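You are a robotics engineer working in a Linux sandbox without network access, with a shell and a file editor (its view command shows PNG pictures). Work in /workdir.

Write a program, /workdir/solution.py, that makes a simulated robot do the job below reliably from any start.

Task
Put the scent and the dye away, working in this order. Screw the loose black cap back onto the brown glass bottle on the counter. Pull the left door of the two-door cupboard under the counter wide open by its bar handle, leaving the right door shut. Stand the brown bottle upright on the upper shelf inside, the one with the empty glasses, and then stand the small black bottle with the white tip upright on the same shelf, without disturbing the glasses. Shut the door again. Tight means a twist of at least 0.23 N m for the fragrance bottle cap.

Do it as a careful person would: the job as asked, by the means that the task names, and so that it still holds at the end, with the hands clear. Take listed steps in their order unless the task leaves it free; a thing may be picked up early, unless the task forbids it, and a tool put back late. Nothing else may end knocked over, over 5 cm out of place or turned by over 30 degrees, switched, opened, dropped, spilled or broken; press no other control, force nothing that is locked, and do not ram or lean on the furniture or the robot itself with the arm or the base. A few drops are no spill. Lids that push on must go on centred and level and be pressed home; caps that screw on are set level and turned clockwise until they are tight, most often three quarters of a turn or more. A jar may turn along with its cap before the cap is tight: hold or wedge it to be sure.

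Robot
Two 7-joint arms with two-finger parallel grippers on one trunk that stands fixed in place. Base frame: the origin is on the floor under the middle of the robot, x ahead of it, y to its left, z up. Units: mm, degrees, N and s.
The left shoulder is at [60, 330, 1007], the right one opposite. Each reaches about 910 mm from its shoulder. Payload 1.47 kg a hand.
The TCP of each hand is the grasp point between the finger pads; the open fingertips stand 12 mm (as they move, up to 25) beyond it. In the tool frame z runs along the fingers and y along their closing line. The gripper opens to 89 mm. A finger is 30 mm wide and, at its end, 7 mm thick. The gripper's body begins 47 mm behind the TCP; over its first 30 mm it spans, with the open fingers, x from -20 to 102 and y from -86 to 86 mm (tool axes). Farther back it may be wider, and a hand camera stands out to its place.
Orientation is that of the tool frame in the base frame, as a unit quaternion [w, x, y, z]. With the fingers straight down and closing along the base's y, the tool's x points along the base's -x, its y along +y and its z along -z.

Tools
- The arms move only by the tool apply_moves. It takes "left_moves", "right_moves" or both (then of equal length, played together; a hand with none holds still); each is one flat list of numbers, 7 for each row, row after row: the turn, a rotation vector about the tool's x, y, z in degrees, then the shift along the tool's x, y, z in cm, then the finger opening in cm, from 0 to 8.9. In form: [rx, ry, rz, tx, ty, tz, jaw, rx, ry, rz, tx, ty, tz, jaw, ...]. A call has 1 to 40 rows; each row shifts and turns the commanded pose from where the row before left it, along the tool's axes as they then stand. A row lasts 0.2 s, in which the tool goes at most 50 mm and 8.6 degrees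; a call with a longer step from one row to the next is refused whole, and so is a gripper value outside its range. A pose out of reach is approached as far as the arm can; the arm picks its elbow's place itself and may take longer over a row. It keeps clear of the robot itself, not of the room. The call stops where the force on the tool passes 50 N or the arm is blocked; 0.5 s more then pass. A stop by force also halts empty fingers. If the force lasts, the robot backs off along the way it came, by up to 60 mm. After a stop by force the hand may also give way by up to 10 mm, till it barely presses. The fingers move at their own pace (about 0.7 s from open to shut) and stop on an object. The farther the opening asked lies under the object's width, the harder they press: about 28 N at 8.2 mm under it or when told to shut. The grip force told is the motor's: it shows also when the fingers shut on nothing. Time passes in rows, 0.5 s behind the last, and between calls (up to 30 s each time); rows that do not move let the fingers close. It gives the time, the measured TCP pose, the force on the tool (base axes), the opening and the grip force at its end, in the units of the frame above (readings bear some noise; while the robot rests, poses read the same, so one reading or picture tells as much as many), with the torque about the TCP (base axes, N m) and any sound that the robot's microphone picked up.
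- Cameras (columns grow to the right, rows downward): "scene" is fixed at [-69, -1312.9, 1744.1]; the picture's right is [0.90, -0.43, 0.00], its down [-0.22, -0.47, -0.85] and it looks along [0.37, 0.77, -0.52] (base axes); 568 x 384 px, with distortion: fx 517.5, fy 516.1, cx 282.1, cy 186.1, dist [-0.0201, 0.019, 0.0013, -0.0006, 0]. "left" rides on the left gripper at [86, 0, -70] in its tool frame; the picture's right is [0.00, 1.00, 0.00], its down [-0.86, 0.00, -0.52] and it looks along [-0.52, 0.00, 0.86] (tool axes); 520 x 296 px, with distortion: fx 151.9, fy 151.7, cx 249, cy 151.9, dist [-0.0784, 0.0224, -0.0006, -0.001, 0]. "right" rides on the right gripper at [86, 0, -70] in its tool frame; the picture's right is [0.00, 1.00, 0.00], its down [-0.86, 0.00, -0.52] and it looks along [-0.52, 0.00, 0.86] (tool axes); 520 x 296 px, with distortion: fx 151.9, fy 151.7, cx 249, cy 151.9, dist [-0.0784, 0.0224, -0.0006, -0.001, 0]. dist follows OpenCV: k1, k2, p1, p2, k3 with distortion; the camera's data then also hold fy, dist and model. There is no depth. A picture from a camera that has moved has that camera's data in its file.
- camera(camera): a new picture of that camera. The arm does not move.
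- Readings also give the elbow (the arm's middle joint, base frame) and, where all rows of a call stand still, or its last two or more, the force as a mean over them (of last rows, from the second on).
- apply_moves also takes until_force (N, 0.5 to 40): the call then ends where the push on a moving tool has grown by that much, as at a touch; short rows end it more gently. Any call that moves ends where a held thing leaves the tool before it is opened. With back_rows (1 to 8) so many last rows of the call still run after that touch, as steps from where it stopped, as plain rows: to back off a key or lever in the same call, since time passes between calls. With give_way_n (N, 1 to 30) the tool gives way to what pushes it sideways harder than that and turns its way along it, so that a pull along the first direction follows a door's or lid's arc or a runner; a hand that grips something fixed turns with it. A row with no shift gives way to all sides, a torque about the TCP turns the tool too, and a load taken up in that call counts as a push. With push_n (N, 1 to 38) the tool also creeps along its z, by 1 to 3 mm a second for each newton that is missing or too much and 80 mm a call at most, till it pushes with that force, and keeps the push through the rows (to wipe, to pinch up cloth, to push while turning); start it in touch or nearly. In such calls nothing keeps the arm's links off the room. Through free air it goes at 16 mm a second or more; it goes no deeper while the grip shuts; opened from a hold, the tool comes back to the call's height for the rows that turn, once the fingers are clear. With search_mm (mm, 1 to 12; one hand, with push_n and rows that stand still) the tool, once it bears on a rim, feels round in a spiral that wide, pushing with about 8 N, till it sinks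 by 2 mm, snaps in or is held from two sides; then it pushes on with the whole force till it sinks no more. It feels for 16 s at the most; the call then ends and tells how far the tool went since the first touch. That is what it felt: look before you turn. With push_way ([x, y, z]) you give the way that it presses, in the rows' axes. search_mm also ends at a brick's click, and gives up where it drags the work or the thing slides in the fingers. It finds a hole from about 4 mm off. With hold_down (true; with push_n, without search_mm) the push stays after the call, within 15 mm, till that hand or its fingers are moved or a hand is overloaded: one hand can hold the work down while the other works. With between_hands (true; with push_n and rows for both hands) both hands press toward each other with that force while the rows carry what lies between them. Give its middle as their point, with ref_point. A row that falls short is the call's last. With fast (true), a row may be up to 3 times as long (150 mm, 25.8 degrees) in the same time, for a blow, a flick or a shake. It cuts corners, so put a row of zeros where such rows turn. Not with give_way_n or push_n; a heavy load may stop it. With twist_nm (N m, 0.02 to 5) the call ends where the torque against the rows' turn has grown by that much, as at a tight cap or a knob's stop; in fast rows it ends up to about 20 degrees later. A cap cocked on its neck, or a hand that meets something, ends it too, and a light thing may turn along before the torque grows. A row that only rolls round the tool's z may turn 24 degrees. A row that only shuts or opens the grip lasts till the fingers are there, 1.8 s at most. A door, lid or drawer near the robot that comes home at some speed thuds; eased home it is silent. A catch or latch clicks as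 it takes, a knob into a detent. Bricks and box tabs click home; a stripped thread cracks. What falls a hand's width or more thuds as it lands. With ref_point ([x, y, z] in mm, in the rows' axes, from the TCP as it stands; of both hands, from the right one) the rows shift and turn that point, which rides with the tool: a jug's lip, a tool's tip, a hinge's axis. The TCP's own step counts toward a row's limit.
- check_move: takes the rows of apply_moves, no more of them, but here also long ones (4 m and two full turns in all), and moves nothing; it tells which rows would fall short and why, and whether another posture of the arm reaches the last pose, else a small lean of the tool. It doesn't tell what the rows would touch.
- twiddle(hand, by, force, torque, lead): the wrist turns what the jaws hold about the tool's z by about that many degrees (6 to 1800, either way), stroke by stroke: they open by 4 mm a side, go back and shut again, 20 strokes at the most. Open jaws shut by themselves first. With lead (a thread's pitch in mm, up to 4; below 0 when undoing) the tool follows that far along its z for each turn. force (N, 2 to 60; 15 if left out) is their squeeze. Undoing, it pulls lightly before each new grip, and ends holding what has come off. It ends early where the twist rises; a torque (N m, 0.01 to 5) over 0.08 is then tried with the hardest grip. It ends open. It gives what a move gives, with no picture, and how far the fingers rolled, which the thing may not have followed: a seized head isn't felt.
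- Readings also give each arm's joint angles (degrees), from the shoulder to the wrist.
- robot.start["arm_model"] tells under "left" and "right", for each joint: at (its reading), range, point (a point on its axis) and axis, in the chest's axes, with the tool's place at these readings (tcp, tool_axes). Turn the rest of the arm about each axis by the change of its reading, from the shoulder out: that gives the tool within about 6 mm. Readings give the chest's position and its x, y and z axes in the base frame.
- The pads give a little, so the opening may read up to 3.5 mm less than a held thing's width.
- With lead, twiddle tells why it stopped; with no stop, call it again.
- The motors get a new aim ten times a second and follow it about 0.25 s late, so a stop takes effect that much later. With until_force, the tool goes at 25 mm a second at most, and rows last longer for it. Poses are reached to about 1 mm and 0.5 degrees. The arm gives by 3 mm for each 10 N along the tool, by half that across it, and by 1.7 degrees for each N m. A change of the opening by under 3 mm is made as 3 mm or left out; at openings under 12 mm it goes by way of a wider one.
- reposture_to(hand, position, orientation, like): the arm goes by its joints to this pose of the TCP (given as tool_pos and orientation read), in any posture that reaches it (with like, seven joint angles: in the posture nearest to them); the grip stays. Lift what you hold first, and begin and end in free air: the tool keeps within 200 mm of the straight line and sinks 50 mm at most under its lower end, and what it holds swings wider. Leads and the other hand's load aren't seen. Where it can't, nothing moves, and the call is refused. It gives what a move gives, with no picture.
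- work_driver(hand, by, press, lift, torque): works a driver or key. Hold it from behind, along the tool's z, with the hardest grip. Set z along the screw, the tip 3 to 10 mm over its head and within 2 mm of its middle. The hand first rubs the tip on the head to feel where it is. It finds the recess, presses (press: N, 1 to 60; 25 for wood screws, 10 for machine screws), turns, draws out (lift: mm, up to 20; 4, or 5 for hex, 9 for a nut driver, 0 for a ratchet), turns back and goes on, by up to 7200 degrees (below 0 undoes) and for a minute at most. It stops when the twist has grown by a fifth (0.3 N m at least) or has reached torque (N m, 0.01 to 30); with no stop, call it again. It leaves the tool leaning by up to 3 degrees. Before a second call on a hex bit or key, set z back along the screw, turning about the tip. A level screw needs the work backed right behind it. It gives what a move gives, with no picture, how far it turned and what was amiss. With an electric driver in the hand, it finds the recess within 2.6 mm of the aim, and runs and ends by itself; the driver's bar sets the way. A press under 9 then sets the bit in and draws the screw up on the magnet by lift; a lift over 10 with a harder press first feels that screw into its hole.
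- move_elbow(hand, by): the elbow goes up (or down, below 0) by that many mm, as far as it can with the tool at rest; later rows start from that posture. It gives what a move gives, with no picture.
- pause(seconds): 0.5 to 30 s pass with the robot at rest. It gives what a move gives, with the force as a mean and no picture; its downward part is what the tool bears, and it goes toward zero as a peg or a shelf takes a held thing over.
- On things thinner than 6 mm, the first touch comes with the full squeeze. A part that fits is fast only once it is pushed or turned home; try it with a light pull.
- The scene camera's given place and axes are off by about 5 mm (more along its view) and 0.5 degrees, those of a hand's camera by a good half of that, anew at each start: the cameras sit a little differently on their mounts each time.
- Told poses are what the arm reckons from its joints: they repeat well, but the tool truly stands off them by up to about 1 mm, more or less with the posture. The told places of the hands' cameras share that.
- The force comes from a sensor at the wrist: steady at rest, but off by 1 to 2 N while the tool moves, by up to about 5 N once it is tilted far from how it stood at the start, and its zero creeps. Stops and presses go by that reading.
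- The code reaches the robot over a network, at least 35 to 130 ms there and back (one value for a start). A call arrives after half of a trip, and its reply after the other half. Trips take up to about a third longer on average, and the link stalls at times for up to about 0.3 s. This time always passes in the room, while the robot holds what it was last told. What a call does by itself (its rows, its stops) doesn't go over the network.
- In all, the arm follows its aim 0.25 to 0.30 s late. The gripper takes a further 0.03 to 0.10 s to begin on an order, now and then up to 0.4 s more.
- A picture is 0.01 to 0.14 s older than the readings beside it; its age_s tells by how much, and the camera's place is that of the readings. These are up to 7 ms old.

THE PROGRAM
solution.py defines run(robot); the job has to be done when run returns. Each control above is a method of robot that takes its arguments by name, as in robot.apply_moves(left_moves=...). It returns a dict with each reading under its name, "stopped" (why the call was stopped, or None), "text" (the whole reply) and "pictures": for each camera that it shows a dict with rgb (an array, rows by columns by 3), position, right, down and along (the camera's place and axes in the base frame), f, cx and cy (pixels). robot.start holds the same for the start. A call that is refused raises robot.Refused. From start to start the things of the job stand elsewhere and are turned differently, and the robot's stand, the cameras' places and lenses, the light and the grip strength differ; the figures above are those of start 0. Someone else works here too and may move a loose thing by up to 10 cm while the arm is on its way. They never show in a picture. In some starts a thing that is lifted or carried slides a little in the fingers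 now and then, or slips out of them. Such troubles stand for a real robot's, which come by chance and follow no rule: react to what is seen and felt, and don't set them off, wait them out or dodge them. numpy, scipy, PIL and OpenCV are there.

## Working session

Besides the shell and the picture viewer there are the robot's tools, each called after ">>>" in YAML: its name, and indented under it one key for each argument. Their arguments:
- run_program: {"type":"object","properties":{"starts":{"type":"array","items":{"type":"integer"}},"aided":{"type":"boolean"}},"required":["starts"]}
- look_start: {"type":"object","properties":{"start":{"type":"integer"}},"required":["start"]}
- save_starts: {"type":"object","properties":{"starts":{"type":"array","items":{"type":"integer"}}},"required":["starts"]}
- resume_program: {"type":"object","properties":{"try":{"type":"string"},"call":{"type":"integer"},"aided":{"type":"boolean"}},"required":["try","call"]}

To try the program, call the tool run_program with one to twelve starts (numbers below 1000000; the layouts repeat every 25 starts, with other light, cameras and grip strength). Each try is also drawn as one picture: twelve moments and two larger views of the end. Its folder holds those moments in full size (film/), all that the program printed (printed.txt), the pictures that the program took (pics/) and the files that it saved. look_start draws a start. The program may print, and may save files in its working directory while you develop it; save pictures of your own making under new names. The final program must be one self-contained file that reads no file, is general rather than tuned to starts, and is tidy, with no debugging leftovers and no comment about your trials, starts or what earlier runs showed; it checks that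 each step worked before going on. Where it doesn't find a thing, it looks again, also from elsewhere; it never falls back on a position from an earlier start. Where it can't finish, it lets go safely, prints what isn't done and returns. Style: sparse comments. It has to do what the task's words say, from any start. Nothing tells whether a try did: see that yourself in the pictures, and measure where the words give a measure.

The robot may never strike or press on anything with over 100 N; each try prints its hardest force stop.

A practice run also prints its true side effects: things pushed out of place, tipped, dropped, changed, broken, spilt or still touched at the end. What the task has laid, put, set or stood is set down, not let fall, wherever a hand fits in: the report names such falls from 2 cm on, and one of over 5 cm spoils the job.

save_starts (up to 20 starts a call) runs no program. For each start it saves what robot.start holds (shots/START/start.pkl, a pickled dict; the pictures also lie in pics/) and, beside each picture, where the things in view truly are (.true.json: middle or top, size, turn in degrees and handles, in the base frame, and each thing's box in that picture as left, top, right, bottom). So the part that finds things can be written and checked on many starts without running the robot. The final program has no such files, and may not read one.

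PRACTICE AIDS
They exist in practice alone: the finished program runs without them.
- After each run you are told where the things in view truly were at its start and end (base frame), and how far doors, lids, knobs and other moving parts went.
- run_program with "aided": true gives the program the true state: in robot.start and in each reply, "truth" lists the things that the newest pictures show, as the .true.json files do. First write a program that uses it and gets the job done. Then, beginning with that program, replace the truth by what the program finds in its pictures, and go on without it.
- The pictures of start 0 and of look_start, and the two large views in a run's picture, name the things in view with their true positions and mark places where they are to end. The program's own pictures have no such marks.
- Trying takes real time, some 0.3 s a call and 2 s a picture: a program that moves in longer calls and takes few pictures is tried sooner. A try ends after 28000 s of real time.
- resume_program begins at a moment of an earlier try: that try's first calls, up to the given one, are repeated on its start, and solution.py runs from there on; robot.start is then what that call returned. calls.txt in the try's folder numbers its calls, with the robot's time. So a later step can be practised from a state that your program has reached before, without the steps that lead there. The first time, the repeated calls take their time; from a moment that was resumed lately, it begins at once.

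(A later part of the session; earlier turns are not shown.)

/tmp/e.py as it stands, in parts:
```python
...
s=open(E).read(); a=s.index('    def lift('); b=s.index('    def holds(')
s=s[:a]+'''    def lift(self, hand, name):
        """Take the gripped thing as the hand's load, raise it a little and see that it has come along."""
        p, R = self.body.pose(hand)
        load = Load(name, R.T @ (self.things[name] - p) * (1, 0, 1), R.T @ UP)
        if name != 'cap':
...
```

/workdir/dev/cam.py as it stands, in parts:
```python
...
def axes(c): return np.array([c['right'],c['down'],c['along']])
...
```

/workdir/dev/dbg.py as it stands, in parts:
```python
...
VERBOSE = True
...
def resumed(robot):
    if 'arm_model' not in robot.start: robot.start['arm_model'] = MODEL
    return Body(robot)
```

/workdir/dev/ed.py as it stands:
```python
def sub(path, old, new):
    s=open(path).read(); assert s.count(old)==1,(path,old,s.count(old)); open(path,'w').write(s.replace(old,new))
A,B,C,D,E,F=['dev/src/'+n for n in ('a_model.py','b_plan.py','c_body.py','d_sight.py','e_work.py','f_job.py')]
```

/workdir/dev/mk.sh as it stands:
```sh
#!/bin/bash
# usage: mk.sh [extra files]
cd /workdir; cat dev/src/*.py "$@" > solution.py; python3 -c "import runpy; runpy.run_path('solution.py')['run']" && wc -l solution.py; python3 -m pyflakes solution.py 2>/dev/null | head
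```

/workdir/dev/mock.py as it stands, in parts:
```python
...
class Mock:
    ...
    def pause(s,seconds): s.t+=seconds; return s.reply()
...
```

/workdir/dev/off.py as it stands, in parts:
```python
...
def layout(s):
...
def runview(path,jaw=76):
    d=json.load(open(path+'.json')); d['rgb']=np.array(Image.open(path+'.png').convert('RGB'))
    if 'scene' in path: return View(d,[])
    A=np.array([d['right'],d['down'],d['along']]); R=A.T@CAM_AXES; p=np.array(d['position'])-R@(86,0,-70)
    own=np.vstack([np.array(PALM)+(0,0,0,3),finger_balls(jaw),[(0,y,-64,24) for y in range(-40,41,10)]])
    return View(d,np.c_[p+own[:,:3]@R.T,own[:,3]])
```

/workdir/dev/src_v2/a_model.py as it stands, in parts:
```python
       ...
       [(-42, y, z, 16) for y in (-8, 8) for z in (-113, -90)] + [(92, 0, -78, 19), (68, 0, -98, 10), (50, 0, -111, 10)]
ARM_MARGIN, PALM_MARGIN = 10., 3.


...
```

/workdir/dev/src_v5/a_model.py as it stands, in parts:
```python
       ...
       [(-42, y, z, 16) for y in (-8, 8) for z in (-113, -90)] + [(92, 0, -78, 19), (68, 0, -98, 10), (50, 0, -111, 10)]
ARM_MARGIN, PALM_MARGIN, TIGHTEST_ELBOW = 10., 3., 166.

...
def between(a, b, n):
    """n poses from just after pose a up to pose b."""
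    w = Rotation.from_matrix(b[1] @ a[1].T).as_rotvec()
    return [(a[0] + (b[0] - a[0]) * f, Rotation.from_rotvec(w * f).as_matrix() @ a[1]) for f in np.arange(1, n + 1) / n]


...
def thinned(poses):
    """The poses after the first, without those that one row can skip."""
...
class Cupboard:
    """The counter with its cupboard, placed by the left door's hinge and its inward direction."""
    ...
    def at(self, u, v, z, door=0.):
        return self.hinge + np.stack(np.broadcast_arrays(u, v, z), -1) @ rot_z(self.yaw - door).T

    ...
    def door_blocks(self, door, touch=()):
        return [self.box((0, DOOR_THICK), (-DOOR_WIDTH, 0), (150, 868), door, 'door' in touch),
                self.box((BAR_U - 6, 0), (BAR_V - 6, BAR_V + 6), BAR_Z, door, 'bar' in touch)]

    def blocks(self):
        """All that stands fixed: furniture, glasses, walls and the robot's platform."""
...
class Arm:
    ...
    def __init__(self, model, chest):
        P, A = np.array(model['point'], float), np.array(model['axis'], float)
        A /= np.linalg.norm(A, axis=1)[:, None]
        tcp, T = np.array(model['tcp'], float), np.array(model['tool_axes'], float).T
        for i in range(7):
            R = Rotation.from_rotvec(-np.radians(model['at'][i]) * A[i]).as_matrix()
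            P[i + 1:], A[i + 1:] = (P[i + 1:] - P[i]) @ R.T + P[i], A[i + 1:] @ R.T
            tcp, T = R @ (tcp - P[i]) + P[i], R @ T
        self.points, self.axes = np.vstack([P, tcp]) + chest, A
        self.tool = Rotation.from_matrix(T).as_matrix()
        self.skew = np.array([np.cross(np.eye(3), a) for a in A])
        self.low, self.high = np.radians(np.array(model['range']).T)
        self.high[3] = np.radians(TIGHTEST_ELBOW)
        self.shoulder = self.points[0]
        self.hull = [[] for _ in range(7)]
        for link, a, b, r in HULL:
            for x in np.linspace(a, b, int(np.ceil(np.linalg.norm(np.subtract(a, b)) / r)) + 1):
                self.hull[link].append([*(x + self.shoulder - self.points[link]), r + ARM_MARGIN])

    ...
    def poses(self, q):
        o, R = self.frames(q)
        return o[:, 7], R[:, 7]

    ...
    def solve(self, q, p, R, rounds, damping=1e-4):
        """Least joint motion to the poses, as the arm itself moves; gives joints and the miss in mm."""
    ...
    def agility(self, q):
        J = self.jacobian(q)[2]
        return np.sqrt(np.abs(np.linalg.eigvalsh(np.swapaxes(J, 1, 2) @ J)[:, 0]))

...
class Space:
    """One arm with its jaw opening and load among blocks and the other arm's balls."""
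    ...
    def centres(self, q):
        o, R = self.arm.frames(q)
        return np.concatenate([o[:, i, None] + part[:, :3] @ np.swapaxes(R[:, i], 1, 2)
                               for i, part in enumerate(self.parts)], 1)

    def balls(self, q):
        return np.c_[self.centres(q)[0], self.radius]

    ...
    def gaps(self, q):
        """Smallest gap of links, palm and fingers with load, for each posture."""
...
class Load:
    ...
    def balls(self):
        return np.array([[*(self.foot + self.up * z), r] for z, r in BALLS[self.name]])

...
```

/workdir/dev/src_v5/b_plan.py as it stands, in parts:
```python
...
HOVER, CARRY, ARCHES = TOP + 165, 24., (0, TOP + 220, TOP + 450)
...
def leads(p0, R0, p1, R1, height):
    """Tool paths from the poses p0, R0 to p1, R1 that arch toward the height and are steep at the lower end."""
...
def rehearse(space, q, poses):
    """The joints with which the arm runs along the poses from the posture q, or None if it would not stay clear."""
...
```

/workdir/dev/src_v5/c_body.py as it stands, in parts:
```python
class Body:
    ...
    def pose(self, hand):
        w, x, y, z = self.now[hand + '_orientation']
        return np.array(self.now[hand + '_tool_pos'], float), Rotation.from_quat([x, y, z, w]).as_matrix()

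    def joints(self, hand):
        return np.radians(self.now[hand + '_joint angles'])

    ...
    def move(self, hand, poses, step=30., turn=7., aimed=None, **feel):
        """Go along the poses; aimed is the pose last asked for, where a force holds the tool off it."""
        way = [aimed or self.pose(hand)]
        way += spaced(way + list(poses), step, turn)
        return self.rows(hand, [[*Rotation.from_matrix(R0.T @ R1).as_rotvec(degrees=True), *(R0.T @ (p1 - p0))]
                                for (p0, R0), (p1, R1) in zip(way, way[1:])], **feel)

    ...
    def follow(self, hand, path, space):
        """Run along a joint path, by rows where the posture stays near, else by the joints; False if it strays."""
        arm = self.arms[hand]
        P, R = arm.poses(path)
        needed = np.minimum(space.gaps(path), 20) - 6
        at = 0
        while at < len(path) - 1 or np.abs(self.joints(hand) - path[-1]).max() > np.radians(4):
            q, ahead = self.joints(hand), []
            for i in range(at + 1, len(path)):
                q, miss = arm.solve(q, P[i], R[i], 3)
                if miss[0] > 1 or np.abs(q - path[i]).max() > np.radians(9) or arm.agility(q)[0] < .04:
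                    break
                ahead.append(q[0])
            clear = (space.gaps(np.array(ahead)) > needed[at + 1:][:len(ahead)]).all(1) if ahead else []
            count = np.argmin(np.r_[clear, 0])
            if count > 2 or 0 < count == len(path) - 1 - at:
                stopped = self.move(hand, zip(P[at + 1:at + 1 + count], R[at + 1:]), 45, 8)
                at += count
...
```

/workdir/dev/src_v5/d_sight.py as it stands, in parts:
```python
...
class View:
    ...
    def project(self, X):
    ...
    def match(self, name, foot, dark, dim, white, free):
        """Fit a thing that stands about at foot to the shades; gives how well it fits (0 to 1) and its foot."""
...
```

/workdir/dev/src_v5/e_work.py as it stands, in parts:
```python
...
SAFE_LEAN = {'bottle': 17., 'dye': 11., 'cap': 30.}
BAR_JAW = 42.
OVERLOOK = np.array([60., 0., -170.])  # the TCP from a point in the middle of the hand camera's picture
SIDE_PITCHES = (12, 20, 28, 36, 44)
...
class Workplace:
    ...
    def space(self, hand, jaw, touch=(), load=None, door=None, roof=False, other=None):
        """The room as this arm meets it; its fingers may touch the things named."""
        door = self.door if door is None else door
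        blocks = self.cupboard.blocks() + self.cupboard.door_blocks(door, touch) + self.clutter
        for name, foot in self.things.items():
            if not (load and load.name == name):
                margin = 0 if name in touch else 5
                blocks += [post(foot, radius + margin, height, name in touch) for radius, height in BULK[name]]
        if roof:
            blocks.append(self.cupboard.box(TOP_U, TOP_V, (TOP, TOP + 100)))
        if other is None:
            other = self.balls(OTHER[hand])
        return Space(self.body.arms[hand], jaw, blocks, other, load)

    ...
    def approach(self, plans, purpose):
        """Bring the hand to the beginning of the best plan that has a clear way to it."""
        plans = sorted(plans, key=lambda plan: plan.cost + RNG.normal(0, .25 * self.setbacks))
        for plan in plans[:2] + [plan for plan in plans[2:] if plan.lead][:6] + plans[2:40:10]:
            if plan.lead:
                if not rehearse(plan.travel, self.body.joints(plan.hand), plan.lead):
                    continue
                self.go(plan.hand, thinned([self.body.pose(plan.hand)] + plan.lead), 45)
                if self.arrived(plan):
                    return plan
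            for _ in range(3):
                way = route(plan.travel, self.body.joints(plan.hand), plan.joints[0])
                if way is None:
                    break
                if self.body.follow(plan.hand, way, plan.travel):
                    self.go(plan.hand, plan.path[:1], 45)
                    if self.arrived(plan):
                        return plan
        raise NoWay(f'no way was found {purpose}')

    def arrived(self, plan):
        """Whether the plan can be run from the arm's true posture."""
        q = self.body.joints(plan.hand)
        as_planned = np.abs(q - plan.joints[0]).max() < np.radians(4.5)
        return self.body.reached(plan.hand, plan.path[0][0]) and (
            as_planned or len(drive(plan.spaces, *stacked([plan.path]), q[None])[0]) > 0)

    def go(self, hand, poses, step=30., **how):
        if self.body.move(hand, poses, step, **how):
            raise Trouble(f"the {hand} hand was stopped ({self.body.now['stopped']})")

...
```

```bash
cd /workdir; cat > dev/t16.py <<'E'
import re,glob,numpy as np
lo=np.array([-175,-116,-175,-3,-175,-95,-175.]); hi=np.array([175,118,175,181,175,178,175.])
R=[]
for f in sorted(glob.glob('runs/0[34]*/log.txt')):
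    for l in open(f):
        m=re.match(r"  > (\w+) (.*?) n\d+ cost ([\d.-]+) lead (\w+) tag .* q \[(.*)\] dev ([\d.]+)",l)
        if m:
            q=np.array(m[5].split(),float); s=np.minimum(q-lo,hi-q); R.append((m[4]=='True',float(m[6]),s.min(),s.argmin(),m[2],q,f,m[1]))
L=[r for r in R if r[0]]; print(len(R),len(L))
for a,b in ((0,8),(8,12),(12,16),(16,20),(20,25),(25,35),(35,60),(60,200)):
    d=np.array([r[1] for r in L if a<=r[2]<b])
    if len(d): print(a,b,len(d),np.percentile(d,(50,75,90,100)).round(1))
for r in sorted(L,key=lambda r:-r[1])[:40]: print(r[1],r[2],r[3],r[4],r[5],r[6][5:-8],r[7])
E
python3 dev/t16.py
```

```text
1570 1426
0 8 18 [1.6 2.5 3.1 5.4]
8 12 28 [0.9 1.7 3.  5.6]
12 16 41 [0.8 1.1 1.6 8.9]
16 20 27 [0.8 1.8 3.8 6.2]
20 25 29 [ 2.   3.1  5.7 21.2]
25 35 91 [0.9 2.  3.6 9.1]
35 60 585 [ 1.1  2.   3.  14.3]
60 200 607 [ 1.1  2.1  3.2 10.4]
21.2 23.0 5 to set the cap down [ 16.  39.   4. 115.  70. -72. -26.] 042_start5 left
14.3 39.0 5 to hold the bottle [ 86.  29. -16. 116.  52. -56. -23.] 045_start134 left
10.4 81.0 6 to the cap [ 31.  13. -30.  89.  38.  81. -94.] 041_start2 right
10.2 59.0 0 to the bottle [-116.  -49.  107.   83.  -16.   78.   93.] 043_start55 left
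9.7 43.0 3 to hold the bottle [ 87.   2. -32. 138.  42. -43. -26.] 031_start8 left
9.1 34.0 5 to hold the bottle [ 92.  19. -29. 134.  54. -61. -17.] 036_start24 left
9.1 44.0 3 to hold the bottle [ 91.   3. -35. 137.  41. -42. -25.] 044_start108 left
8.9 12.0 5 to set the dye down [ -2.  84.  10. 121.  58. -83.  17.] 032_start17 right
8.8 47.0 5 to hold the bottle [ 83.  27. -17. 110.  60. -48. -33.] 036_start3 left
8.5 43.0 3 to hold the bottle [ 86.   1. -30. 138.  42. -43. -26.] 032_start8 left
7.8 22.0 3 to the door [ -92.  -39.   55.  159. -138.  -54.   64.] 037_start55 left
7.2 34.0 6 to set the cap down [   9.   17.   39.  128. -112.   73.  141.] 041_start21 right
7.2 47.0 4 to set the cap down [  24.   59.  -84.  130.  128.  120. -125.] 045_start125 right
7.1 74.0 3 to the dye [  9.  12.  34. 107. -84.  41.  99.] 043_start63 right
7.0 37.0 3 to hold the bottle [ 86.  -5. -30. 144.  46. -46. -31.] 044_start101 left
6.9 48.0 3 to set the cap down [ 92.   2. -54. 133. -82.  55. 127.] 040_start7 right
6.8 45.0 6 to park the left hand [  32.  -35.  -20.   97.  -13.  116. -130.] 044_start108 left
6.7 37.0 5 to set the cap down [ 79.  35. -42. 143.  40. -58.  11.] 041_start2 right
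6.6 45.0 6 to park the left hand [  32.  -35.  -20.   97.  -13.  116. -130.] 032_start1 left
6.6 37.0 3 to the door [ 58.  66.  14.  34. -15.  82. -44.] 036_start19 right
6.4 39.0 6 to park the left hand [  20.  -33.  -15.   97.   -9.  115. -136.] 036_start3 left
6.4 56.0 3 to the handle [ 86.  40. -68. 125. -44.  27. 113.] 044_start80 left
6.3 81.0 1 to the door [ 93.  37. -29.  88.  17.  80.  -8.] 036_start13 right
6.3 21.0 6 to the neck [   5.   14.    7.   82.   -2.   83. -154.] 037_start46 right
6.2 51.0 6 to park the left hand [  25.  -34.  -17.   97.  -10.  115. -124.] 036_start24 left
6.2 17.0 6 to set the dye down [ 95.  89. -54.  99. -61.   8. 158.] 044_start101 right
6.1 38.0 3 to hold the bottle [ 82.  -4. -26. 143.  45. -45. -29.] 044_start114 left
6.1 16.0 2 to park the left hand [ 128.   35. -159.   97.   13.  116.  151.] 044_start80 left
6.0 39.0 3 to hold the bottle [ 36.  -1.   1. 142.  -0. -38.   0.] 045_start125 left
5.8 56.0 3 to the bottle [  28.   32.  -15.   53.    8.   95. -119.] 032_start8 right
5.7 41.0 6 to park the left hand [  24.  -33.  -17.   97.  -10.  115. -134.] 031_start2 left
5.7 70.0 1 to park the right hand [ 25. -46.  -7. 111. -23. 103.  52.] 037_start46 right
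5.6 11.0 5 to set the bottle down [ 67.  89. -23. 124.  13. -84.  34.] 036_start13 right
5.6 24.0 6 to set the cap down [  92.    9.  -58.  139. -116.   53.  151.] 043_start29 right
5.5 46.0 6 to park the left hand [  34.  -35.  -21.   97.  -13.  116. -129.] 031_start1 left
5.4 5.0 5 to set the bottle down [  9.  89.  -0. 119.  41. -90.  20.] 037_start42 right
5.4 16.0 4 to set the bottle down [  49.   66.  -32.  139.  159.   90. -158.] 045_start147 right
5.3 43.0 3 to the bottle [ 86. -30. -63. 138.  38.  -3. -67.] 036_start22 right
5.3 75.0 1 to the bottle [-31.  43.  54.  73. -97.  83.  98.] 037_start55 left
5.3 11.0 2 to park the left hand [-125.   44.  164.  105.  144.  -84. -148.] 037_start55 left
```

```bash
cd /workdir; grep -l "blocked" runs/0[34]*/printed.txt runs/0[34]*/log.txt 2>/dev/null | sort -u | head -20; grep -h "blocked" runs/0[34]*/log.txt | cut -c1-230 | head; cat > solution.py <<'E'
def run(robot):
    s = robot.start
    print({k: v for k, v in s.items() if k.startswith('right') or k in ('stopped', 'time_s')})
    robot.pause(seconds=.5)
E
```

```text
runs/045_start125/log.txt
runs/045_start125/printed.txt
runs/049_start23417/printed.txt
   #261 t586.1 repost l  dev 8.0 p[457.8, 427.5, 1157.7] F[-0.6, 0.2, 0.1] T[-0.03, -0.09, 0.01] w58.0/0 stopped (left hand): the arm was blocked; the commanded pose is now th the left forearm leant on something, up to 55 N hardes
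Trouble: the left arm was stopped (stopped (left hand): the arm was blocked; the commanded pose is now the measured one).
```

>>> resume_program:
  try: "049_start23417"
  call: 115

```text
start 23417: the program ran to its end; ended at 223 s after 1 calls; force stops 0; side effects: none; picture: runs/052_start23417/film.png
truly, at the start (base frame, mm): lemon fragrance bottle middle [468.0, -823.0, 960.0], turned 115.0 degrees; left wax counter cupboard door middle [508.0, -527.0, 510.0], turned to 0.0 degrees (shut 0.0, open 94.0); dye bottle middle [678.0, -636.0, 954.0], turned -135.0 degrees; fragrance bottle cap middle [417.0, -728.0, 919.0], turned -135.0 degrees
truly, at the end (base frame, mm): lemon fragrance bottle middle [566.0, -503.0, 960.0], turned -176.0 degrees; left wax counter cupboard door middle [487.0, -264.0, 510.0], turned to 86.2 degrees (shut 0.0, open 94.0); dye bottle middle [678.0, -636.0, 954.0], turned -135.0 degrees
truly, parts that move: left wax counter cupboard door turns from 0 (shut) to 94 (open) degrees: 0 at the start, 0 to 87.7 on the way, 86.2 at the end; right wax counter cupboard door turns from 0 (shut) to 94 (open) degrees: 0 at the start, 0 to 0 on the way, 0 at the end
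{'stopped': None, 'time_s': 221.9, 'right_tool_pos': [401.4, -51.3, 790.8], 'right_orientation': [0.408, 0.577, 0.582, -0.402], 'right_force': [0.0, -0.7, -2.5], 'right_wrist_torque': [-0.25, -0.01, -0.01], 'right_gripper_width': 42.0, 'right_grip_force': 0.0, 'right_joint angles': [34.8, 64.4, 36.3, 73.9, -54.1, 123.5, -11.2], 'right_elbow': [274.0, -143.1, 1096.1], "right joints allow a turn about the tool's z of": [200.0, -170.0]}
```

>>> resume_program:
  try: "049_start23417"
  call: 135

```text
start 23417: the program ran to its end; ended at 278 s after 1 calls; force stops 0; side effects: none; picture: runs/053_start23417/film.png
truly, at the start (base frame, mm): lemon fragrance bottle middle [468.0, -823.0, 960.0], turned 115.0 degrees; left wax counter cupboard door middle [508.0, -527.0, 510.0], turned to 0.0 degrees (shut 0.0, open 94.0); dye bottle middle [678.0, -636.0, 954.0], turned -135.0 degrees; fragrance bottle cap middle [417.0, -728.0, 919.0], turned -135.0 degrees
truly, at the end (base frame, mm): lemon fragrance bottle middle [570.0, -502.0, 960.0], turned 175.0 degrees; left wax counter cupboard door middle [487.0, -264.0, 510.0], turned to 86.2 degrees (shut 0.0, open 94.0); dye bottle middle [678.0, -636.0, 954.0], turned -135.0 degrees; fragrance bottle cap middle [570.0, -502.0, 1006.0], turned -63.0 degrees; dropper cap middle [678.0, -636.0, 989.0], turned -135.0 degrees; candle wick middle [758.0, -779.0, 973.0], turned -15.0 degrees; candle wick middle [781.0, -778.0, 973.0], turned -55.0 degrees; candle wick middle [759.0, -801.0, 973.0], turned -135.0 degrees; wick tin middle [770.0, -790.0, 940.0], turned -135.0 degrees
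truly, parts that move: left wax counter cupboard door turns from 0 (shut) to 94 (open) degrees: 0 at the start, 0 to 86.2 on the way, 86.2 at the end; top wax counter drawer slides from 0 (shut) to 475 (open) mm: 0 at the start, 0 to 0 on the way, 0 at the end
{'stopped': None, 'time_s': 276.5, 'right_tool_pos': [530.6, -438.4, 1075.2], 'right_orientation': [0.253, 0.746, -0.423, 0.448], 'right_force': [0.1, -0.3, -2.3], 'right_wrist_torque': [-0.2, -0.17, 0.02], 'right_gripper_width': 76.0, 'right_grip_force': 0.1, 'right_joint angles': [-20.4, -18.9, 22.9, 135.6, -67.4, 49.5, 104.0], 'right_elbow': [20.8, -294.0, 1299.8]}
```

```bash
cd /workdir; cp dev/good_047.py solution.py
```

```text
(no output)
```

```bash
cd /workdir; grep -n -B14 -A3 "#261 " runs/045_start125/log.txt | cut -c1-260
```

```text
378-   #252 t567.8 apply_ l14  p[644.4, 506.1, 1074.8] F[-0.2, -0.6, -0.5] T[0.17, 0.03, -0.04] w58.0/0 
379-  > left to the dye n281 cost 1.3 lead True tag [92. 36.] q [ 143.  -36. -120.   79.  -81.  104.  112.] dev 0.9
380-    true l B[648, 15, 569]/0 D[568, -542, 923]/92
381-   #254 t569.7 apply_ l3  p[646.4, 464.9, 1124.3] F[-0.3, -0.7, 0.0] T[0.12, 0.02, -0.06] w58.0/0 
382-    true l B[648, 15, 569]/0 D[568, -542, 923]/92
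383-   look 255 dye {'bottle': [647.4, 14.9], 'dye': [641.0, 570.1]}
384-   look 255 dye {'bottle': [647.4, 14.9], 'dye': [641.0, 570.1]}
385-Trouble: the dye is not where it was.
386-    true s B[648, 15, 569]/0 D[568, -542, 923]/92
387-    true l B[648, 15, 569]/0 D[568, -542, 923]/92
388-    true r B[648, 15, 569]/0 D[568, -542, 923]/92
389-   survey (array([572.1, 129.4,   0. ]), 0.1) {'bottle': [647.4, 14.9], 'dye': [630.8, 558.1]}
390-   #259 t581.4 apply_ l40  p[518.8, 456.4, 1107.5] F[-0.4, -0.4, -0.4] T[0.07, -0.05, -0.01] w58.0/0 
391-   #260 t584.4 apply_ l12  p[460.3, 431.6, 1159.7] F[-0.7, -0.3, 0.1] T[0.05, -0.1, 0.01] w58.0/0  the left forearm leant on something, up to 45 N hardest press of base, trunk or arm so far: 44 N
392:   #261 t586.1 repost l  dev 8.0 p[457.8, 427.5, 1157.7] F[-0.6, 0.2, 0.1] T[-0.03, -0.09, 0.01] w58.0/0 stopped (left hand): the arm was blocked; the commanded pose is now th the left forearm leant on something, up to 55 N hardest press of base, trunk or 
393-Trouble: the left arm was stopped (stopped (left hand): the arm was blocked; the commanded pose is now the measured one).
394-    true s B[648, 15, 569]/0 D[568, -542, 923]/92
395-    true l B[648, 15, 569]/0 D[568, -542, 923]/92
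```

```bash
cd /workdir; ls runs/0*/log.txt | wc -l; grep -E "leant|hardest press" runs/0*/log.txt | cut -c1-250 | awk -F: '{c[$1]++; if (c[$1]<=2) print}'; cat > solution.py <<'E'
def run(robot):
    print([l for l in robot.start['text'].split('\n') if not l.startswith(('left_', 'right_', 'chest'))])
    robot.pause(seconds=.5)
E
```

```text
83
runs/037_start42/log.txt:   #111 t227.5 apply_ r21  p[483.7, -432.2, 600.3] F[0.3, -1.2, -2.3] T[0.0, -0.07, 0.15] w46.4/28  the right forearm leant on something, up to 7 N
runs/045_start125/log.txt:   #260 t584.4 apply_ l12  p[460.3, 431.6, 1159.7] F[-0.7, -0.3, 0.1] T[0.05, -0.1, 0.01] w58.0/0  the left forearm leant on something, up to 45 N hardest press of base, trunk or arm so far: 44 N
runs/045_start125/log.txt:   #261 t586.1 repost l  dev 8.0 p[457.8, 427.5, 1157.7] F[-0.6, 0.2, 0.1] T[-0.03, -0.09, 0.01] w58.0/0 stopped (left hand): the arm was blocked; the commanded pose is now th the left forearm leant on something, up to 55 N 
```

>>> resume_program:
  try: "049_start23417"
  call: 155

```text
start 23417: the program ran to its end; ended at 325 s after 1 calls; force stops 0; side effects: oil lemon is still touched; picture: runs/054_start23417/film.png
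truly, at the start (base frame, mm): lemon fragrance bottle middle [468.0, -823.0, 960.0], turned 115.0 degrees; left wax counter cupboard door middle [508.0, -527.0, 510.0], turned to 0.0 degrees (shut 0.0, open 94.0); dye bottle middle [678.0, -636.0, 954.0], turned -135.0 degrees; fragrance bottle cap middle [417.0, -728.0, 919.0], turned -135.0 degrees
truly, at the end (base frame, mm): lemon fragrance bottle middle [472.0, -442.0, 668.0], turned 179.0 degrees; left wax counter cupboard door middle [490.0, -260.0, 510.0], turned to 87.5 degrees (shut 0.0, open 94.0); dye bottle middle [678.0, -636.0, 954.0], turned -135.0 degrees; fragrance bottle cap middle [472.0, -442.0, 714.0], turned -59.0 degrees; candle glass middle [738.0, -676.0, 565.0], turned 45.0 degrees; candle glass middle [653.0, -747.0, 565.0], turned 65.0 degrees; candle glass middle [576.0, -839.0, 565.0], turned 85.0 degrees; dropper cap middle [678.0, -636.0, 989.0], turned -135.0 degrees; candle glass middle [370.0, -860.0, 565.0], turned 5.0 degrees
truly, parts that move: left wax counter cupboard door turns from 0 (shut) to 94 (open) degrees: 0 at the start, 0 to 87.5 on the way, 87.5 at the end
['time_s: 323.7', "right joints allow a turn about the tool's z of: [160.0, -340.0]", 'the right forearm leant on something, up to 47 N', 'stops so far: 1', 'stopped in row 18 (right hand): the arm was blocked (forearm on something outside); the commanded pose is now the measured one']
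```

```bash
cd /workdir; cp dev/good_047.py solution.py
```

```text
(no output)
```

```bash
cd /workdir; grep -n -B22 "#111 " runs/037_start42/log.txt | cut -c1-200 | grep -E "handle|set the bottle|#111|w12|w42"; cat > dev/t17.py <<'E'
exec(open('dev/off.py').read())
d,cup,th,arms=layout(17); a=arms['right']
q1=np.radians([23.2, 77.7, -6.3, 130.1, 57.4, -78.0, 29.0])
v=runview('runs/050_start23417/pics/187_scene'); K=4
im=cv2.resize(v.rgb.astype(np.uint8)[...,::-1].copy(),None,fx=K,fy=K,interpolation=cv2.INTER_CUBIC)
sp=Space(a,46,[]); B=sp.balls(q1)
col={2:(255,0,0),3:(0,0,255),4:(0,160,0),5:(255,0,255),6:(0,200,200)}
for b,l in zip(B,sp.link):
    if l in col:
        c=v.project(b[:3]); r=(b[3]-ARM_MARGIN)*v.lens[0,0]/((b[:3]-v.at)@v.axes[2])
        cv2.circle(im,tuple(((c+.5)*K).astype(int)),int(r*K),col[l],1,cv2.LINE_AA)
P=[cup.at(u,w,868,87.5) for u,w in ((0,0),(0,-385),(19,-385),(19,0))]
cv2.polylines(im,[((v.project(np.array(P))+.5)*K).astype(np.int32)],True,(0,255,255),1)
cv2.imwrite('dev/a.png',im[140*K:384*K,190*K:500*K])
E
python3 dev/t17.py
```

```text
125-  > right to the handle n92 cost 2.5 lead False tag [-30.   0. 180.  20.  20. 765.   0.] q [  9.   8.  -2. 164. -95.  69.  -8.] dev 3.5
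147:   #111 t227.5 apply_ r21  p[483.7, -432.2, 600.3] F[0.3, -1.2, -2.3] T[0.0, -0.07, 0.15] w46.4/28  the right forearm leant on something, up to 7 N
```

View /workdir/dev/a.png

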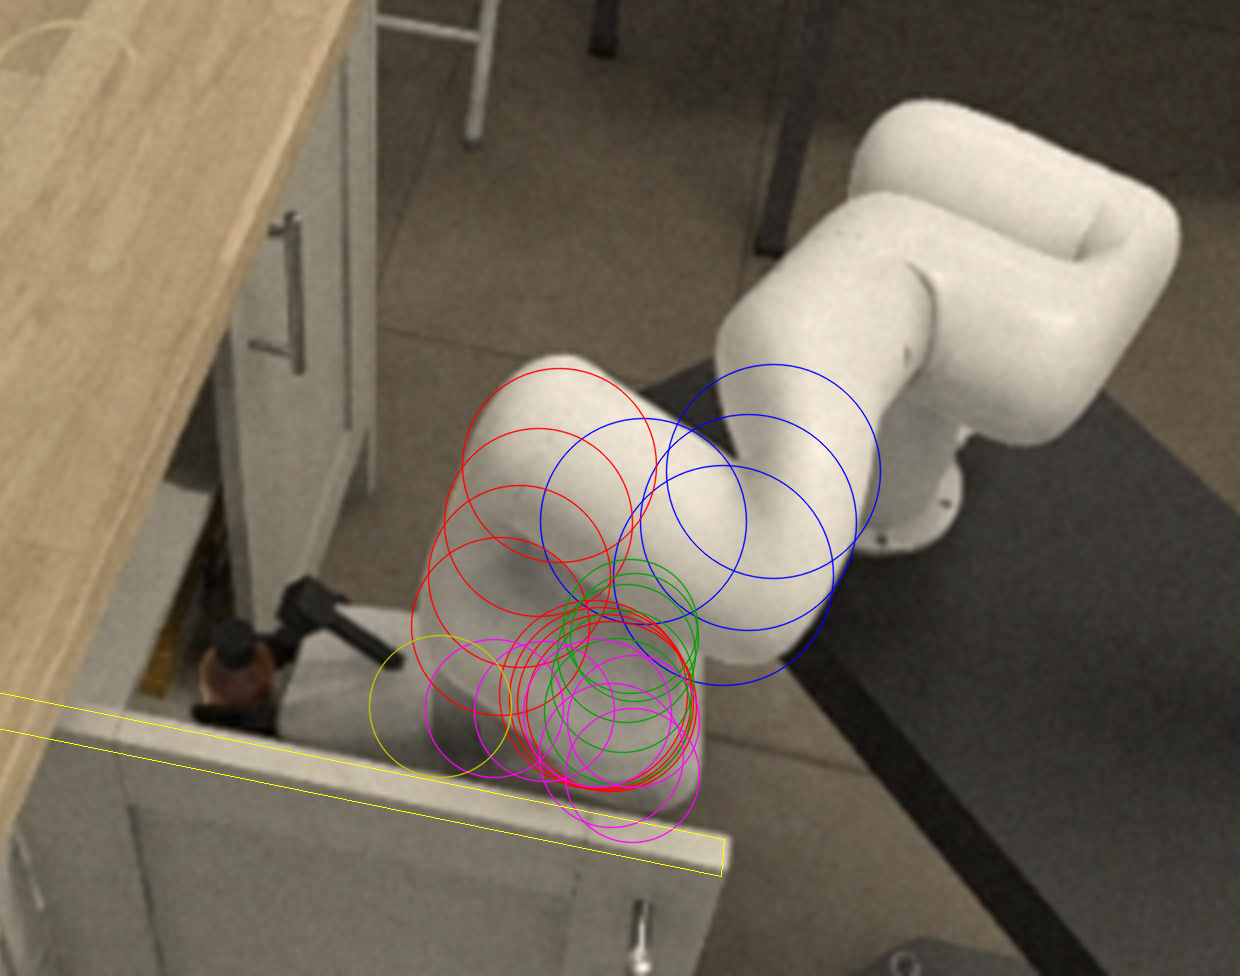

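```bash
cd /workdir; cat > dev/e16.py <<'E'
def run(robot):
    b = resumed(robot); a = b.arms['right']; h = 'right'
    global VERBOSE; VERBOSE = False
    q1 = np.radians([23.2, 77.7, -6.3, 130.1, 57.4, -78.0, 29.0]); (p1,), (R1,) = a.poses(q1); p1[2] = 640
    p0, R0 = b.pose(h); X, M = leads(p0[None], R0[None], p1[None], R1[None], ARCHES[1])
    cup = Cupboard(638, -384, -45); sp = Space(a, 46, cup.blocks() + cup.door_blocks(86.2)); bare = Space(a, 46, [])
    free = b.joints(h)
    for p, R in zip(X[0], M[0]):
        pred = b.joints(h)
        for x, m in between(b.pose(h), (p, R), 4): pred = a.solve(pred, x, m, 5)[0][0]; free = a.solve(free, x, m, 5)[0][0]
        if sp.gaps(pred)[0, 0] < -3: print('would hit'); break
        b.move(h, [(p, R)], 45); q = b.joints(h)
        print(p.round(), np.degrees(q).round(), 'step dev', np.degrees(q - pred).round(1)[[0, 2, 5]], 'sum', np.degrees(np.abs(q - free).max()).round(1), 'gap', sp.gaps(q)[0, 0].round(), 'self', bare.gaps(q)[0, 0].round(), 'agil', a.agility(q).round(3).item())
E
dev/mk.sh dev/dbg.py dev/e16.py
```

```text
2185 solution.py
```

>>> resume_program:
  try: "049_start23417"
  call: 154

```text
start 23417: the program ran to its end; ended at 334 s after 17 calls; force stops 0; side effects: none; picture: runs/055_start23417/film.png
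truly, at the start (base frame, mm): lemon fragrance bottle middle [468.0, -823.0, 960.0], turned 115.0 degrees; left wax counter cupboard door middle [508.0, -527.0, 510.0], turned to 0.0 degrees (shut 0.0, open 94.0); dye bottle middle [678.0, -636.0, 954.0], turned -135.0 degrees; fragrance bottle cap middle [417.0, -728.0, 919.0], turned -135.0 degrees
truly, at the end (base frame, mm): lemon fragrance bottle middle [572.0, -500.0, 960.0], turned 174.0 degrees; left wax counter cupboard door middle [487.0, -264.0, 510.0], turned to 86.2 degrees (shut 0.0, open 94.0); dye bottle middle [678.0, -636.0, 954.0], turned -135.0 degrees; fragrance bottle cap middle [572.0, -500.0, 1006.0], turned -64.0 degrees; dropper cap middle [678.0, -636.0, 989.0], turned -135.0 degrees; candle glass middle [738.0, -676.0, 565.0], turned 45.0 degrees; candle glass middle [653.0, -747.0, 565.0], turned 65.0 degrees; candle glass middle [576.0, -839.0, 565.0], turned 85.0 degrees
truly, parts that move: left wax counter cupboard door turns from 0 (shut) to 94 (open) degrees: 0 at the start, 0 to 86.2 on the way, 86.2 at the end
[ 569. -496. 1000.] [  4.  16.   4. 133.  70. -57. -32.] step dev [ 0.1 -0.1  0.1] sum 0.3 gap 78.0 self 78.0 agil 0.274
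[ 560. -491. 1021.] [  5.  12.   4. 134.  74. -56. -36.] step dev [ 0.1 -0.1 -0. ] sum 0.5 gap 78.0 self 78.0 agil 0.27
[ 549. -485. 1039.] [  5.   7.   5. 135.  76. -55. -39.] step dev [0.1 0.  0.2] sum 0.2 gap 78.0 self 78.0 agil 0.267
[ 537. -478. 1052.] [  6.   4.   6. 136.  79. -56. -42.] step dev [ 0.   0.  -0.1] sum 0.4 gap 77.0 self 77.0 agil 0.269
[ 525. -471. 1061.] [  7.   0.   6. 138.  81. -56. -43.] step dev [ 0.1 -0.   0.2] sum 0.4 gap 77.0 self 77.0 agil 0.269
[ 513. -464. 1066.] [  7.  -2.   7. 140.  82. -56. -44.] step dev [-0.1  0.  -0.1] sum 0.3 gap 76.0 self 76.0 agil 0.273
[ 502. -458. 1066.] [  8.  -4.   8. 142.  83. -56. -44.] step dev [-0.  -0.1  0.1] sum 0.3 gap 77.0 self 77.0 agil 0.275
[ 494. -453. 1061.] [  9.  -5.   8. 144.  83. -57. -42.] step dev [0.  0.1 0. ] sum 0.4 gap 77.0 self 77.0 agil 0.278
[ 486. -449. 1050.] [  9.  -4.   9. 147.  82. -58. -39.] step dev [ 0.   0.1 -0.1] sum 0.2 gap 78.0 self 78.0 agil 0.28
[ 481. -446. 1032.] [ 10.  -3.   9. 150.  79. -59. -34.] step dev [-0.  -0.1  0.1] sum 0.5 gap 78.0 self 78.0 agil 0.279
[ 477. -444. 1009.] [ 10.   0.  10. 152.  77. -61. -28.] step dev [0.1 0.2 0.2] sum 1.1 gap 77.0 self 77.0 agil 0.283
[ 474. -442.  979.] [ 10.   5.   9. 155.  72. -63. -20.] step dev [-0.  -0.1  0.5] sum 0.5 gap 75.0 self 75.0 agil 0.286
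[ 472. -441.  942.] [ 10.  14.   9. 157.  66. -68.  -9.] step dev [ 0.  -0.1 -0.4] sum 0.4 gap 64.0 self 70.0 agil 0.299
[ 471. -441.  898.] [  9.  25.   7. 156.  62. -74.   0.] step dev [ 0.2 -0.3 -0.3] sum 0.5 gap 41.0 self 60.0 agil 0.316
[ 471. -440.  846.] [ 10.  37.   6. 154.  58. -79.   8.] step dev [ 0.3 -0.2  0.4] sum 0.7 gap 42.0 self 50.0 agil 0.34
[ 471. -440.  786.] [ 12.  51.   2. 148.  54. -82.  16.] step dev [ 2.7 -2.4  1.8] sum 3.3 gap 43.0 self 43.0 agil 0.372
[ 471. -440.  717.] [ 20.  66.  -4. 140.  56. -80.  25.] step dev [ 7.1 -4.9  4.6] sum 10.2 gap 20.0 self 47.0 agil 0.388
would hit
```

```bash
cd /workdir; cp dev/good_047.py solution.py
```

```text
(no output)
```

```bash
cd /workdir; cat > dev/t18.py <<'E'
exec(open('dev/off.py').read()); exec(open('dev/t16.py').read().split("L=[r")[0])
d,cup,th,arms=layout(17)
def pairs(h,q,jaw=46):
    sp=Space(arms[h],jaw,[]); X=sp.centres(q)[0]; D=np.linalg.norm(X[:,None]-X,axis=2)-sp.radius[:,None]-sp.radius
    return {(a,b):D[sp.link==a][:,sp.link==b].min()+ARM_MARGIN*(1 if a==7 else 2) for a in range(3,8) for b in range(0,a-2)}
for q in ([10,37,6,154,58,-79,8],[12,51,2,148,54,-82,16],[20,66,-4,140,56,-80,25],[23.2,77.7,-6.3,130.1,57.4,-78,29],[10.5,77.6,2,128.4,52.4,-87.2,20.9]):
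    P=pairs('right',np.radians(q)); print(q,[(k,round(P[k])) for k in sorted(P,key=P.get)[:4]])
L=[(r,pairs(r[7],np.radians(r[5]))) for r in R if r[0] and 'hold the' not in r[4] and 'park' not in r[4]]
for k in L[0][1]:
    g=np.array([P[k] for r,P in L]); dv=np.array([r[1] for r,P in L]); o=np.argsort(g)[:14]
    if g.min()<85: print(k,' '.join(f'{g[i]:.0f}/{dv[i]:.0f}' for i in o))
E
python3 dev/t18.py
```

```text
[10, 37, 6, 154, 58, -79, 8] [((6, 3), 59), ((7, 4), 60), ((7, 3), 89), ((4, 0), 94)]
[12, 51, 2, 148, 54, -82, 16] [((6, 3), 53), ((7, 4), 57), ((7, 3), 81), ((4, 0), 92)]
[20, 66, -4, 140, 56, -80, 25] [((6, 3), 57), ((7, 4), 59), ((4, 0), 83), ((7, 3), 84)]
[23.2, 77.7, -6.3, 130.1, 57.4, -78, 29] [((7, 4), 61), ((6, 3), 61), ((7, 3), 88), ((4, 0), 96)]
[10.5, 77.6, 2, 128.4, 52.4, -87.2, 20.9] [((6, 3), 42), ((7, 4), 51), ((7, 3), 68), ((4, 0), 102)]
(5, 0) 78/1 83/0 85/4 90/8 93/2 98/1 108/1 120/1 121/1 121/1 121/0 121/0 121/1 121/0
(6, 3) 36/5 47/5 49/6 49/1 51/1 51/9 63/2 67/1 67/4 67/2 71/2 73/21 75/0 77/5
(7, 0) 66/2 75/8 78/2 80/0 166/3 166/3 169/1 170/3 190/1 190/0 210/3 210/1 214/1 219/4
(7, 3) 62/5 74/1 74/6 75/5 77/1 79/9 87/2 92/0 93/4 94/2 96/3 97/2 99/1 99/2
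(7, 4) 48/5 54/5 55/1 55/6 56/9 57/1 61/3 64/2 64/4 65/1 66/21 67/7 67/1 67/2
```

```bash
cd /workdir; cp -r dev/src dev/src_v6; python3 - <<'E'
exec(open('dev/ed.py').read())
sub(A, "ARM_MARGIN, PALM_MARGIN, TIGHTEST_ELBOW = 10., 3., 166.", "ARM_MARGIN, PALM_MARGIN = 10., 3.\nTIGHTEST_ELBOW, TIGHTEST_WRIST = 166., -84.  # folded farther, the arm shifts its posture by itself")
sub(A, "        self.high[3] = np.radians(TIGHTEST_ELBOW)\n", "        self.high[3], self.low[5] = np.radians([TIGHTEST_ELBOW, TIGHTEST_WRIST])\n")
sub(C, "            for i in range(at + 1, len(path)):\n", "            for i in range(at + 1, len(path))[:16]:\n")
sub(E, """        door = self.door if door is None else door
        blocks = self.cupboard.blocks() + self.cupboard.door_blocks(door, touch) + self.clutter
""", """        blocks = self.cupboard.blocks() + self.clutter
        for angle in {self.door, max(self.door - DOOR_PLAY, 0)} if door is None else [door]:
            blocks += self.cupboard.door_blocks(angle, touch)
""")
sub(E, "BAR_JAW = 42.\n", "BAR_JAW, DOOR_PLAY = 42., 2.\n")
sub(E, """                self.go(plan.hand, thinned([self.body.pose(plan.hand)] + plan.lead), 45)
                if self.arrived(plan):
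                    return plan
""", """                if self.lead_in(plan) and self.arrived(plan):
                    return plan
""")
sub(E, '''    def arrived(self, plan):
''', '''    def lead_in(self, plan):
        """Run along the plan's lead piece by piece, as long as the rest is clear from the arm's true posture."""
        poses = thinned([self.body.pose(plan.hand)] + plan.lead)
        for piece in np.array_split(range(len(poses)), (len(poses) + 6) // 7):
            if piece[0] and not rehearse(plan.travel, self.body.joints(plan.hand), poses[piece[0]:]):
                return False
            self.go(plan.hand, poses[piece[0]:piece[-1] + 1], 45)
        return True

    def arrived(self, plan):
''')
E
dev/mk.sh; export OMP_NUM_THREADS=1 OPENBLAS_NUM_THREADS=1; (python3 dev/mock.py 17 7 5 10 0 2 4 6 8 12 14 16 18 > /tmp/a.txt 2>&1 & python3 dev/mock.py 13 23 21 1 3 9 11 15 19 20 22 24 > /tmp/b.txt 2>&1; wait); cat /tmp/a.txt /tmp/b.txt | cut -c1-260
```

```text
2103 solution.py
Still running in the background as job /tmp/bash_jobs.1000/3d421a05334c (pid 12928).
```

```bash
cd /workdir; cat /tmp/a.txt /tmp/b.txt | cut -c1-260
```

```text
17 Done.  sim 241 calls 135 rep 8 pics 31 door 88/0 gap (2.9, 133, 1) lean 25 cpu 62 [0] to set the bottle down:4.5 fetch-bottle [68] to set the bottle down:5.8 [54] [32] to the bottle:5.1 to set the bottle down:4.3 [40] to the dye:4.2 [26] [20]
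7 Done.  sim 268 calls 137 rep 5 pics 26 door 71/0 gap (2.3, 53, 1) lean 0 cpu 63 [0] fetch-bottle [73] [30] [52] to the bottle:5.6 [37] to the dye:5.1 [40] [36]
5 Done.  sim 270 calls 152 rep 5 pics 32 door 82/0 gap (1.4, 101, 0) lean 5 cpu 105 [0] to set the bottle down:4.3 fetch-bottle fetch-cap [86] to the other hand:4.2 to set the bottle down:5.0 [47] [35] [30] [26] [46]
10 Done.  sim 213 calls 122 rep 4 pics 26 door 71/0 gap (2.3, 52, 1) lean 0 cpu 71 [0] fetch-bottle [68] [30] [34] to set the bottle down:4.3 [25] to the dye:4.1 [36] [21]
0 Done.  sim 263 calls 146 rep 9 pics 31 door 88/0 gap (9.8, 56, 1) lean 0 cpu 131 [0] fetch-bottle [71] [40] [54] [26] [24] [47]
2 Done.  sim 197 calls 111 rep 5 pics 19 door 88/0 gap (5.4, 40, 1) lean 0 cpu 118 [0] [49] [30] [46] [25] [26] [22]
4 Done.  sim 234 calls 133 rep 12 pics 26 door 88/0 gap (2.3, 51, 1) lean 0 cpu 112 [0] fetch-bottle [68] [29] [50] [26] [40] [21]
6 Done.  sim 276 calls 156 rep 15 pics 27 door 88/0 gap (5.4, 71, 1) lean 0 cpu 114 [0] fetch-bottle fetch-cap [102] [31] [52] [24] [45] [22]
8 Done.  sim 244 calls 136 rep 4 pics 27 door 88/0 gap (5.3, 65, 1) lean 0 cpu 111 [0] fetch-bottle fetch-cap [91] [31] [51] [25] [26] [21]
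12 Done.  sim 213 calls 117 rep 1 pics 20 door 88/0 gap (2.3, 50, 1) lean 0 cpu 95 [0] fetch-cap [66] [30] [44] [27] [24] [22]
14 Done.  sim 254 calls 141 rep 7 pics 27 door 88/0 gap (5.4, 66, 1) lean 0 cpu 103 [0] fetch-bottle fetch-cap [94] [31] [47] [24] [36] [22]
16 Done.  sim 252 calls 142 rep 9 pics 27 door 88/0 gap (5.4, 62, 1) lean 0 cpu 91 [0] fetch-bottle fetch-cap [84] [31] [47] [25] [44] [22]
18 Done.  sim 235 calls 134 rep 5 pics 27 door 88/0 gap (5.4, 62, 1) lean 0 cpu 81 [0] fetch-bottle fetch-cap [83] [31] [49] [24] [25] [22]
13 Done.  sim 224 calls 129 rep 9 pics 26 door 71/0 gap (2.3, 49, 1) lean 0 cpu 62 [0] fetch-bottle [67] [26] [57] [27] to the dye:4.0 to set the dye down:4.1 [26] [22]
23 Done.  sim 216 calls 120 rep 3 pics 26 door 71/0 gap (2.3, 51, 1) lean 0 cpu 70 [0] fetch-bottle [70] [28] [44] [27] [25] [21]
21 Done.  sim 253 calls 145 rep 4 pics 27 door 88/0 gap (2.3, 59, 1) lean 0 cpu 109 [0] fetch-bottle fetch-cap [80] [27] [54] [29] [23] [38]
1 Done.  sim 234 calls 131 rep 3 pics 27 door 88/0 gap (4.8, 127, 1) lean 0 cpu 85 [0] fetch-bottle fetch-cap [83] [31] [48] [25] [25] [22]
3 Done.  sim 248 calls 142 rep 9 pics 27 door 88/0 gap (2.3, 60, 1) lean 0 cpu 133 [0] fetch-bottle fetch-cap [83] [29] [48] [27] [24] [38]
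9 Done.  sim 209 calls 118 rep 4 pics 26 door 88/0 gap (5.4, 51, 1) lean 0 cpu 127 [0] fetch-bottle [68] [30] [42] [25] [22] [22]
11 Done.  sim 238 calls 137 rep 12 pics 26 door 88/0 gap (2.4, 53, 1) lean 0 cpu 107 [0] fetch-bottle [74] [28] [51] [39] [25] [21]
15 Done.  sim 199 calls 114 rep 0 pics 25 door 88/0 gap (5.3, 51, 1) lean 0 cpu 104 [0] fetch-cap [66] [34] [31] [24] [23] [22]
19 Done.  sim 239 calls 135 rep 5 pics 27 door 88/0 gap (2.3, 63, 1) lean 0 cpu 101 [0] to set the bottle down:4.5 fetch-bottle to set the cap down:4.3 fetch-cap [86] [31] [51] [26] to the dye:4.2 to set the dye down:4.1 [23] [22]
20 Done.  sim 260 calls 149 rep 15 pics 27 door 88/0 gap (12.2, 146, 1) lean 0 cpu 106 [0] fetch-bottle fetch-cap [80] [31] [54] [24] [49] [22]
22 Done.  sim 248 calls 143 rep 16 pics 26 door 88/0 gap (2.3, 51, 1) lean 0 cpu 96 [0] fetch-bottle [68] [28] [53] [27] [50] [22]
24 Done.  sim 244 calls 142 rep 10 pics 27 door 88/0 gap (3.5, 61, 1) lean 0 cpu 96 [0] fetch-bottle fetch-cap [81] [31] [52] [25] [33] [22]
```

```bash
cd /workdir; dev/mk.sh dev/dbg.py
```

```text
2182 solution.py
```

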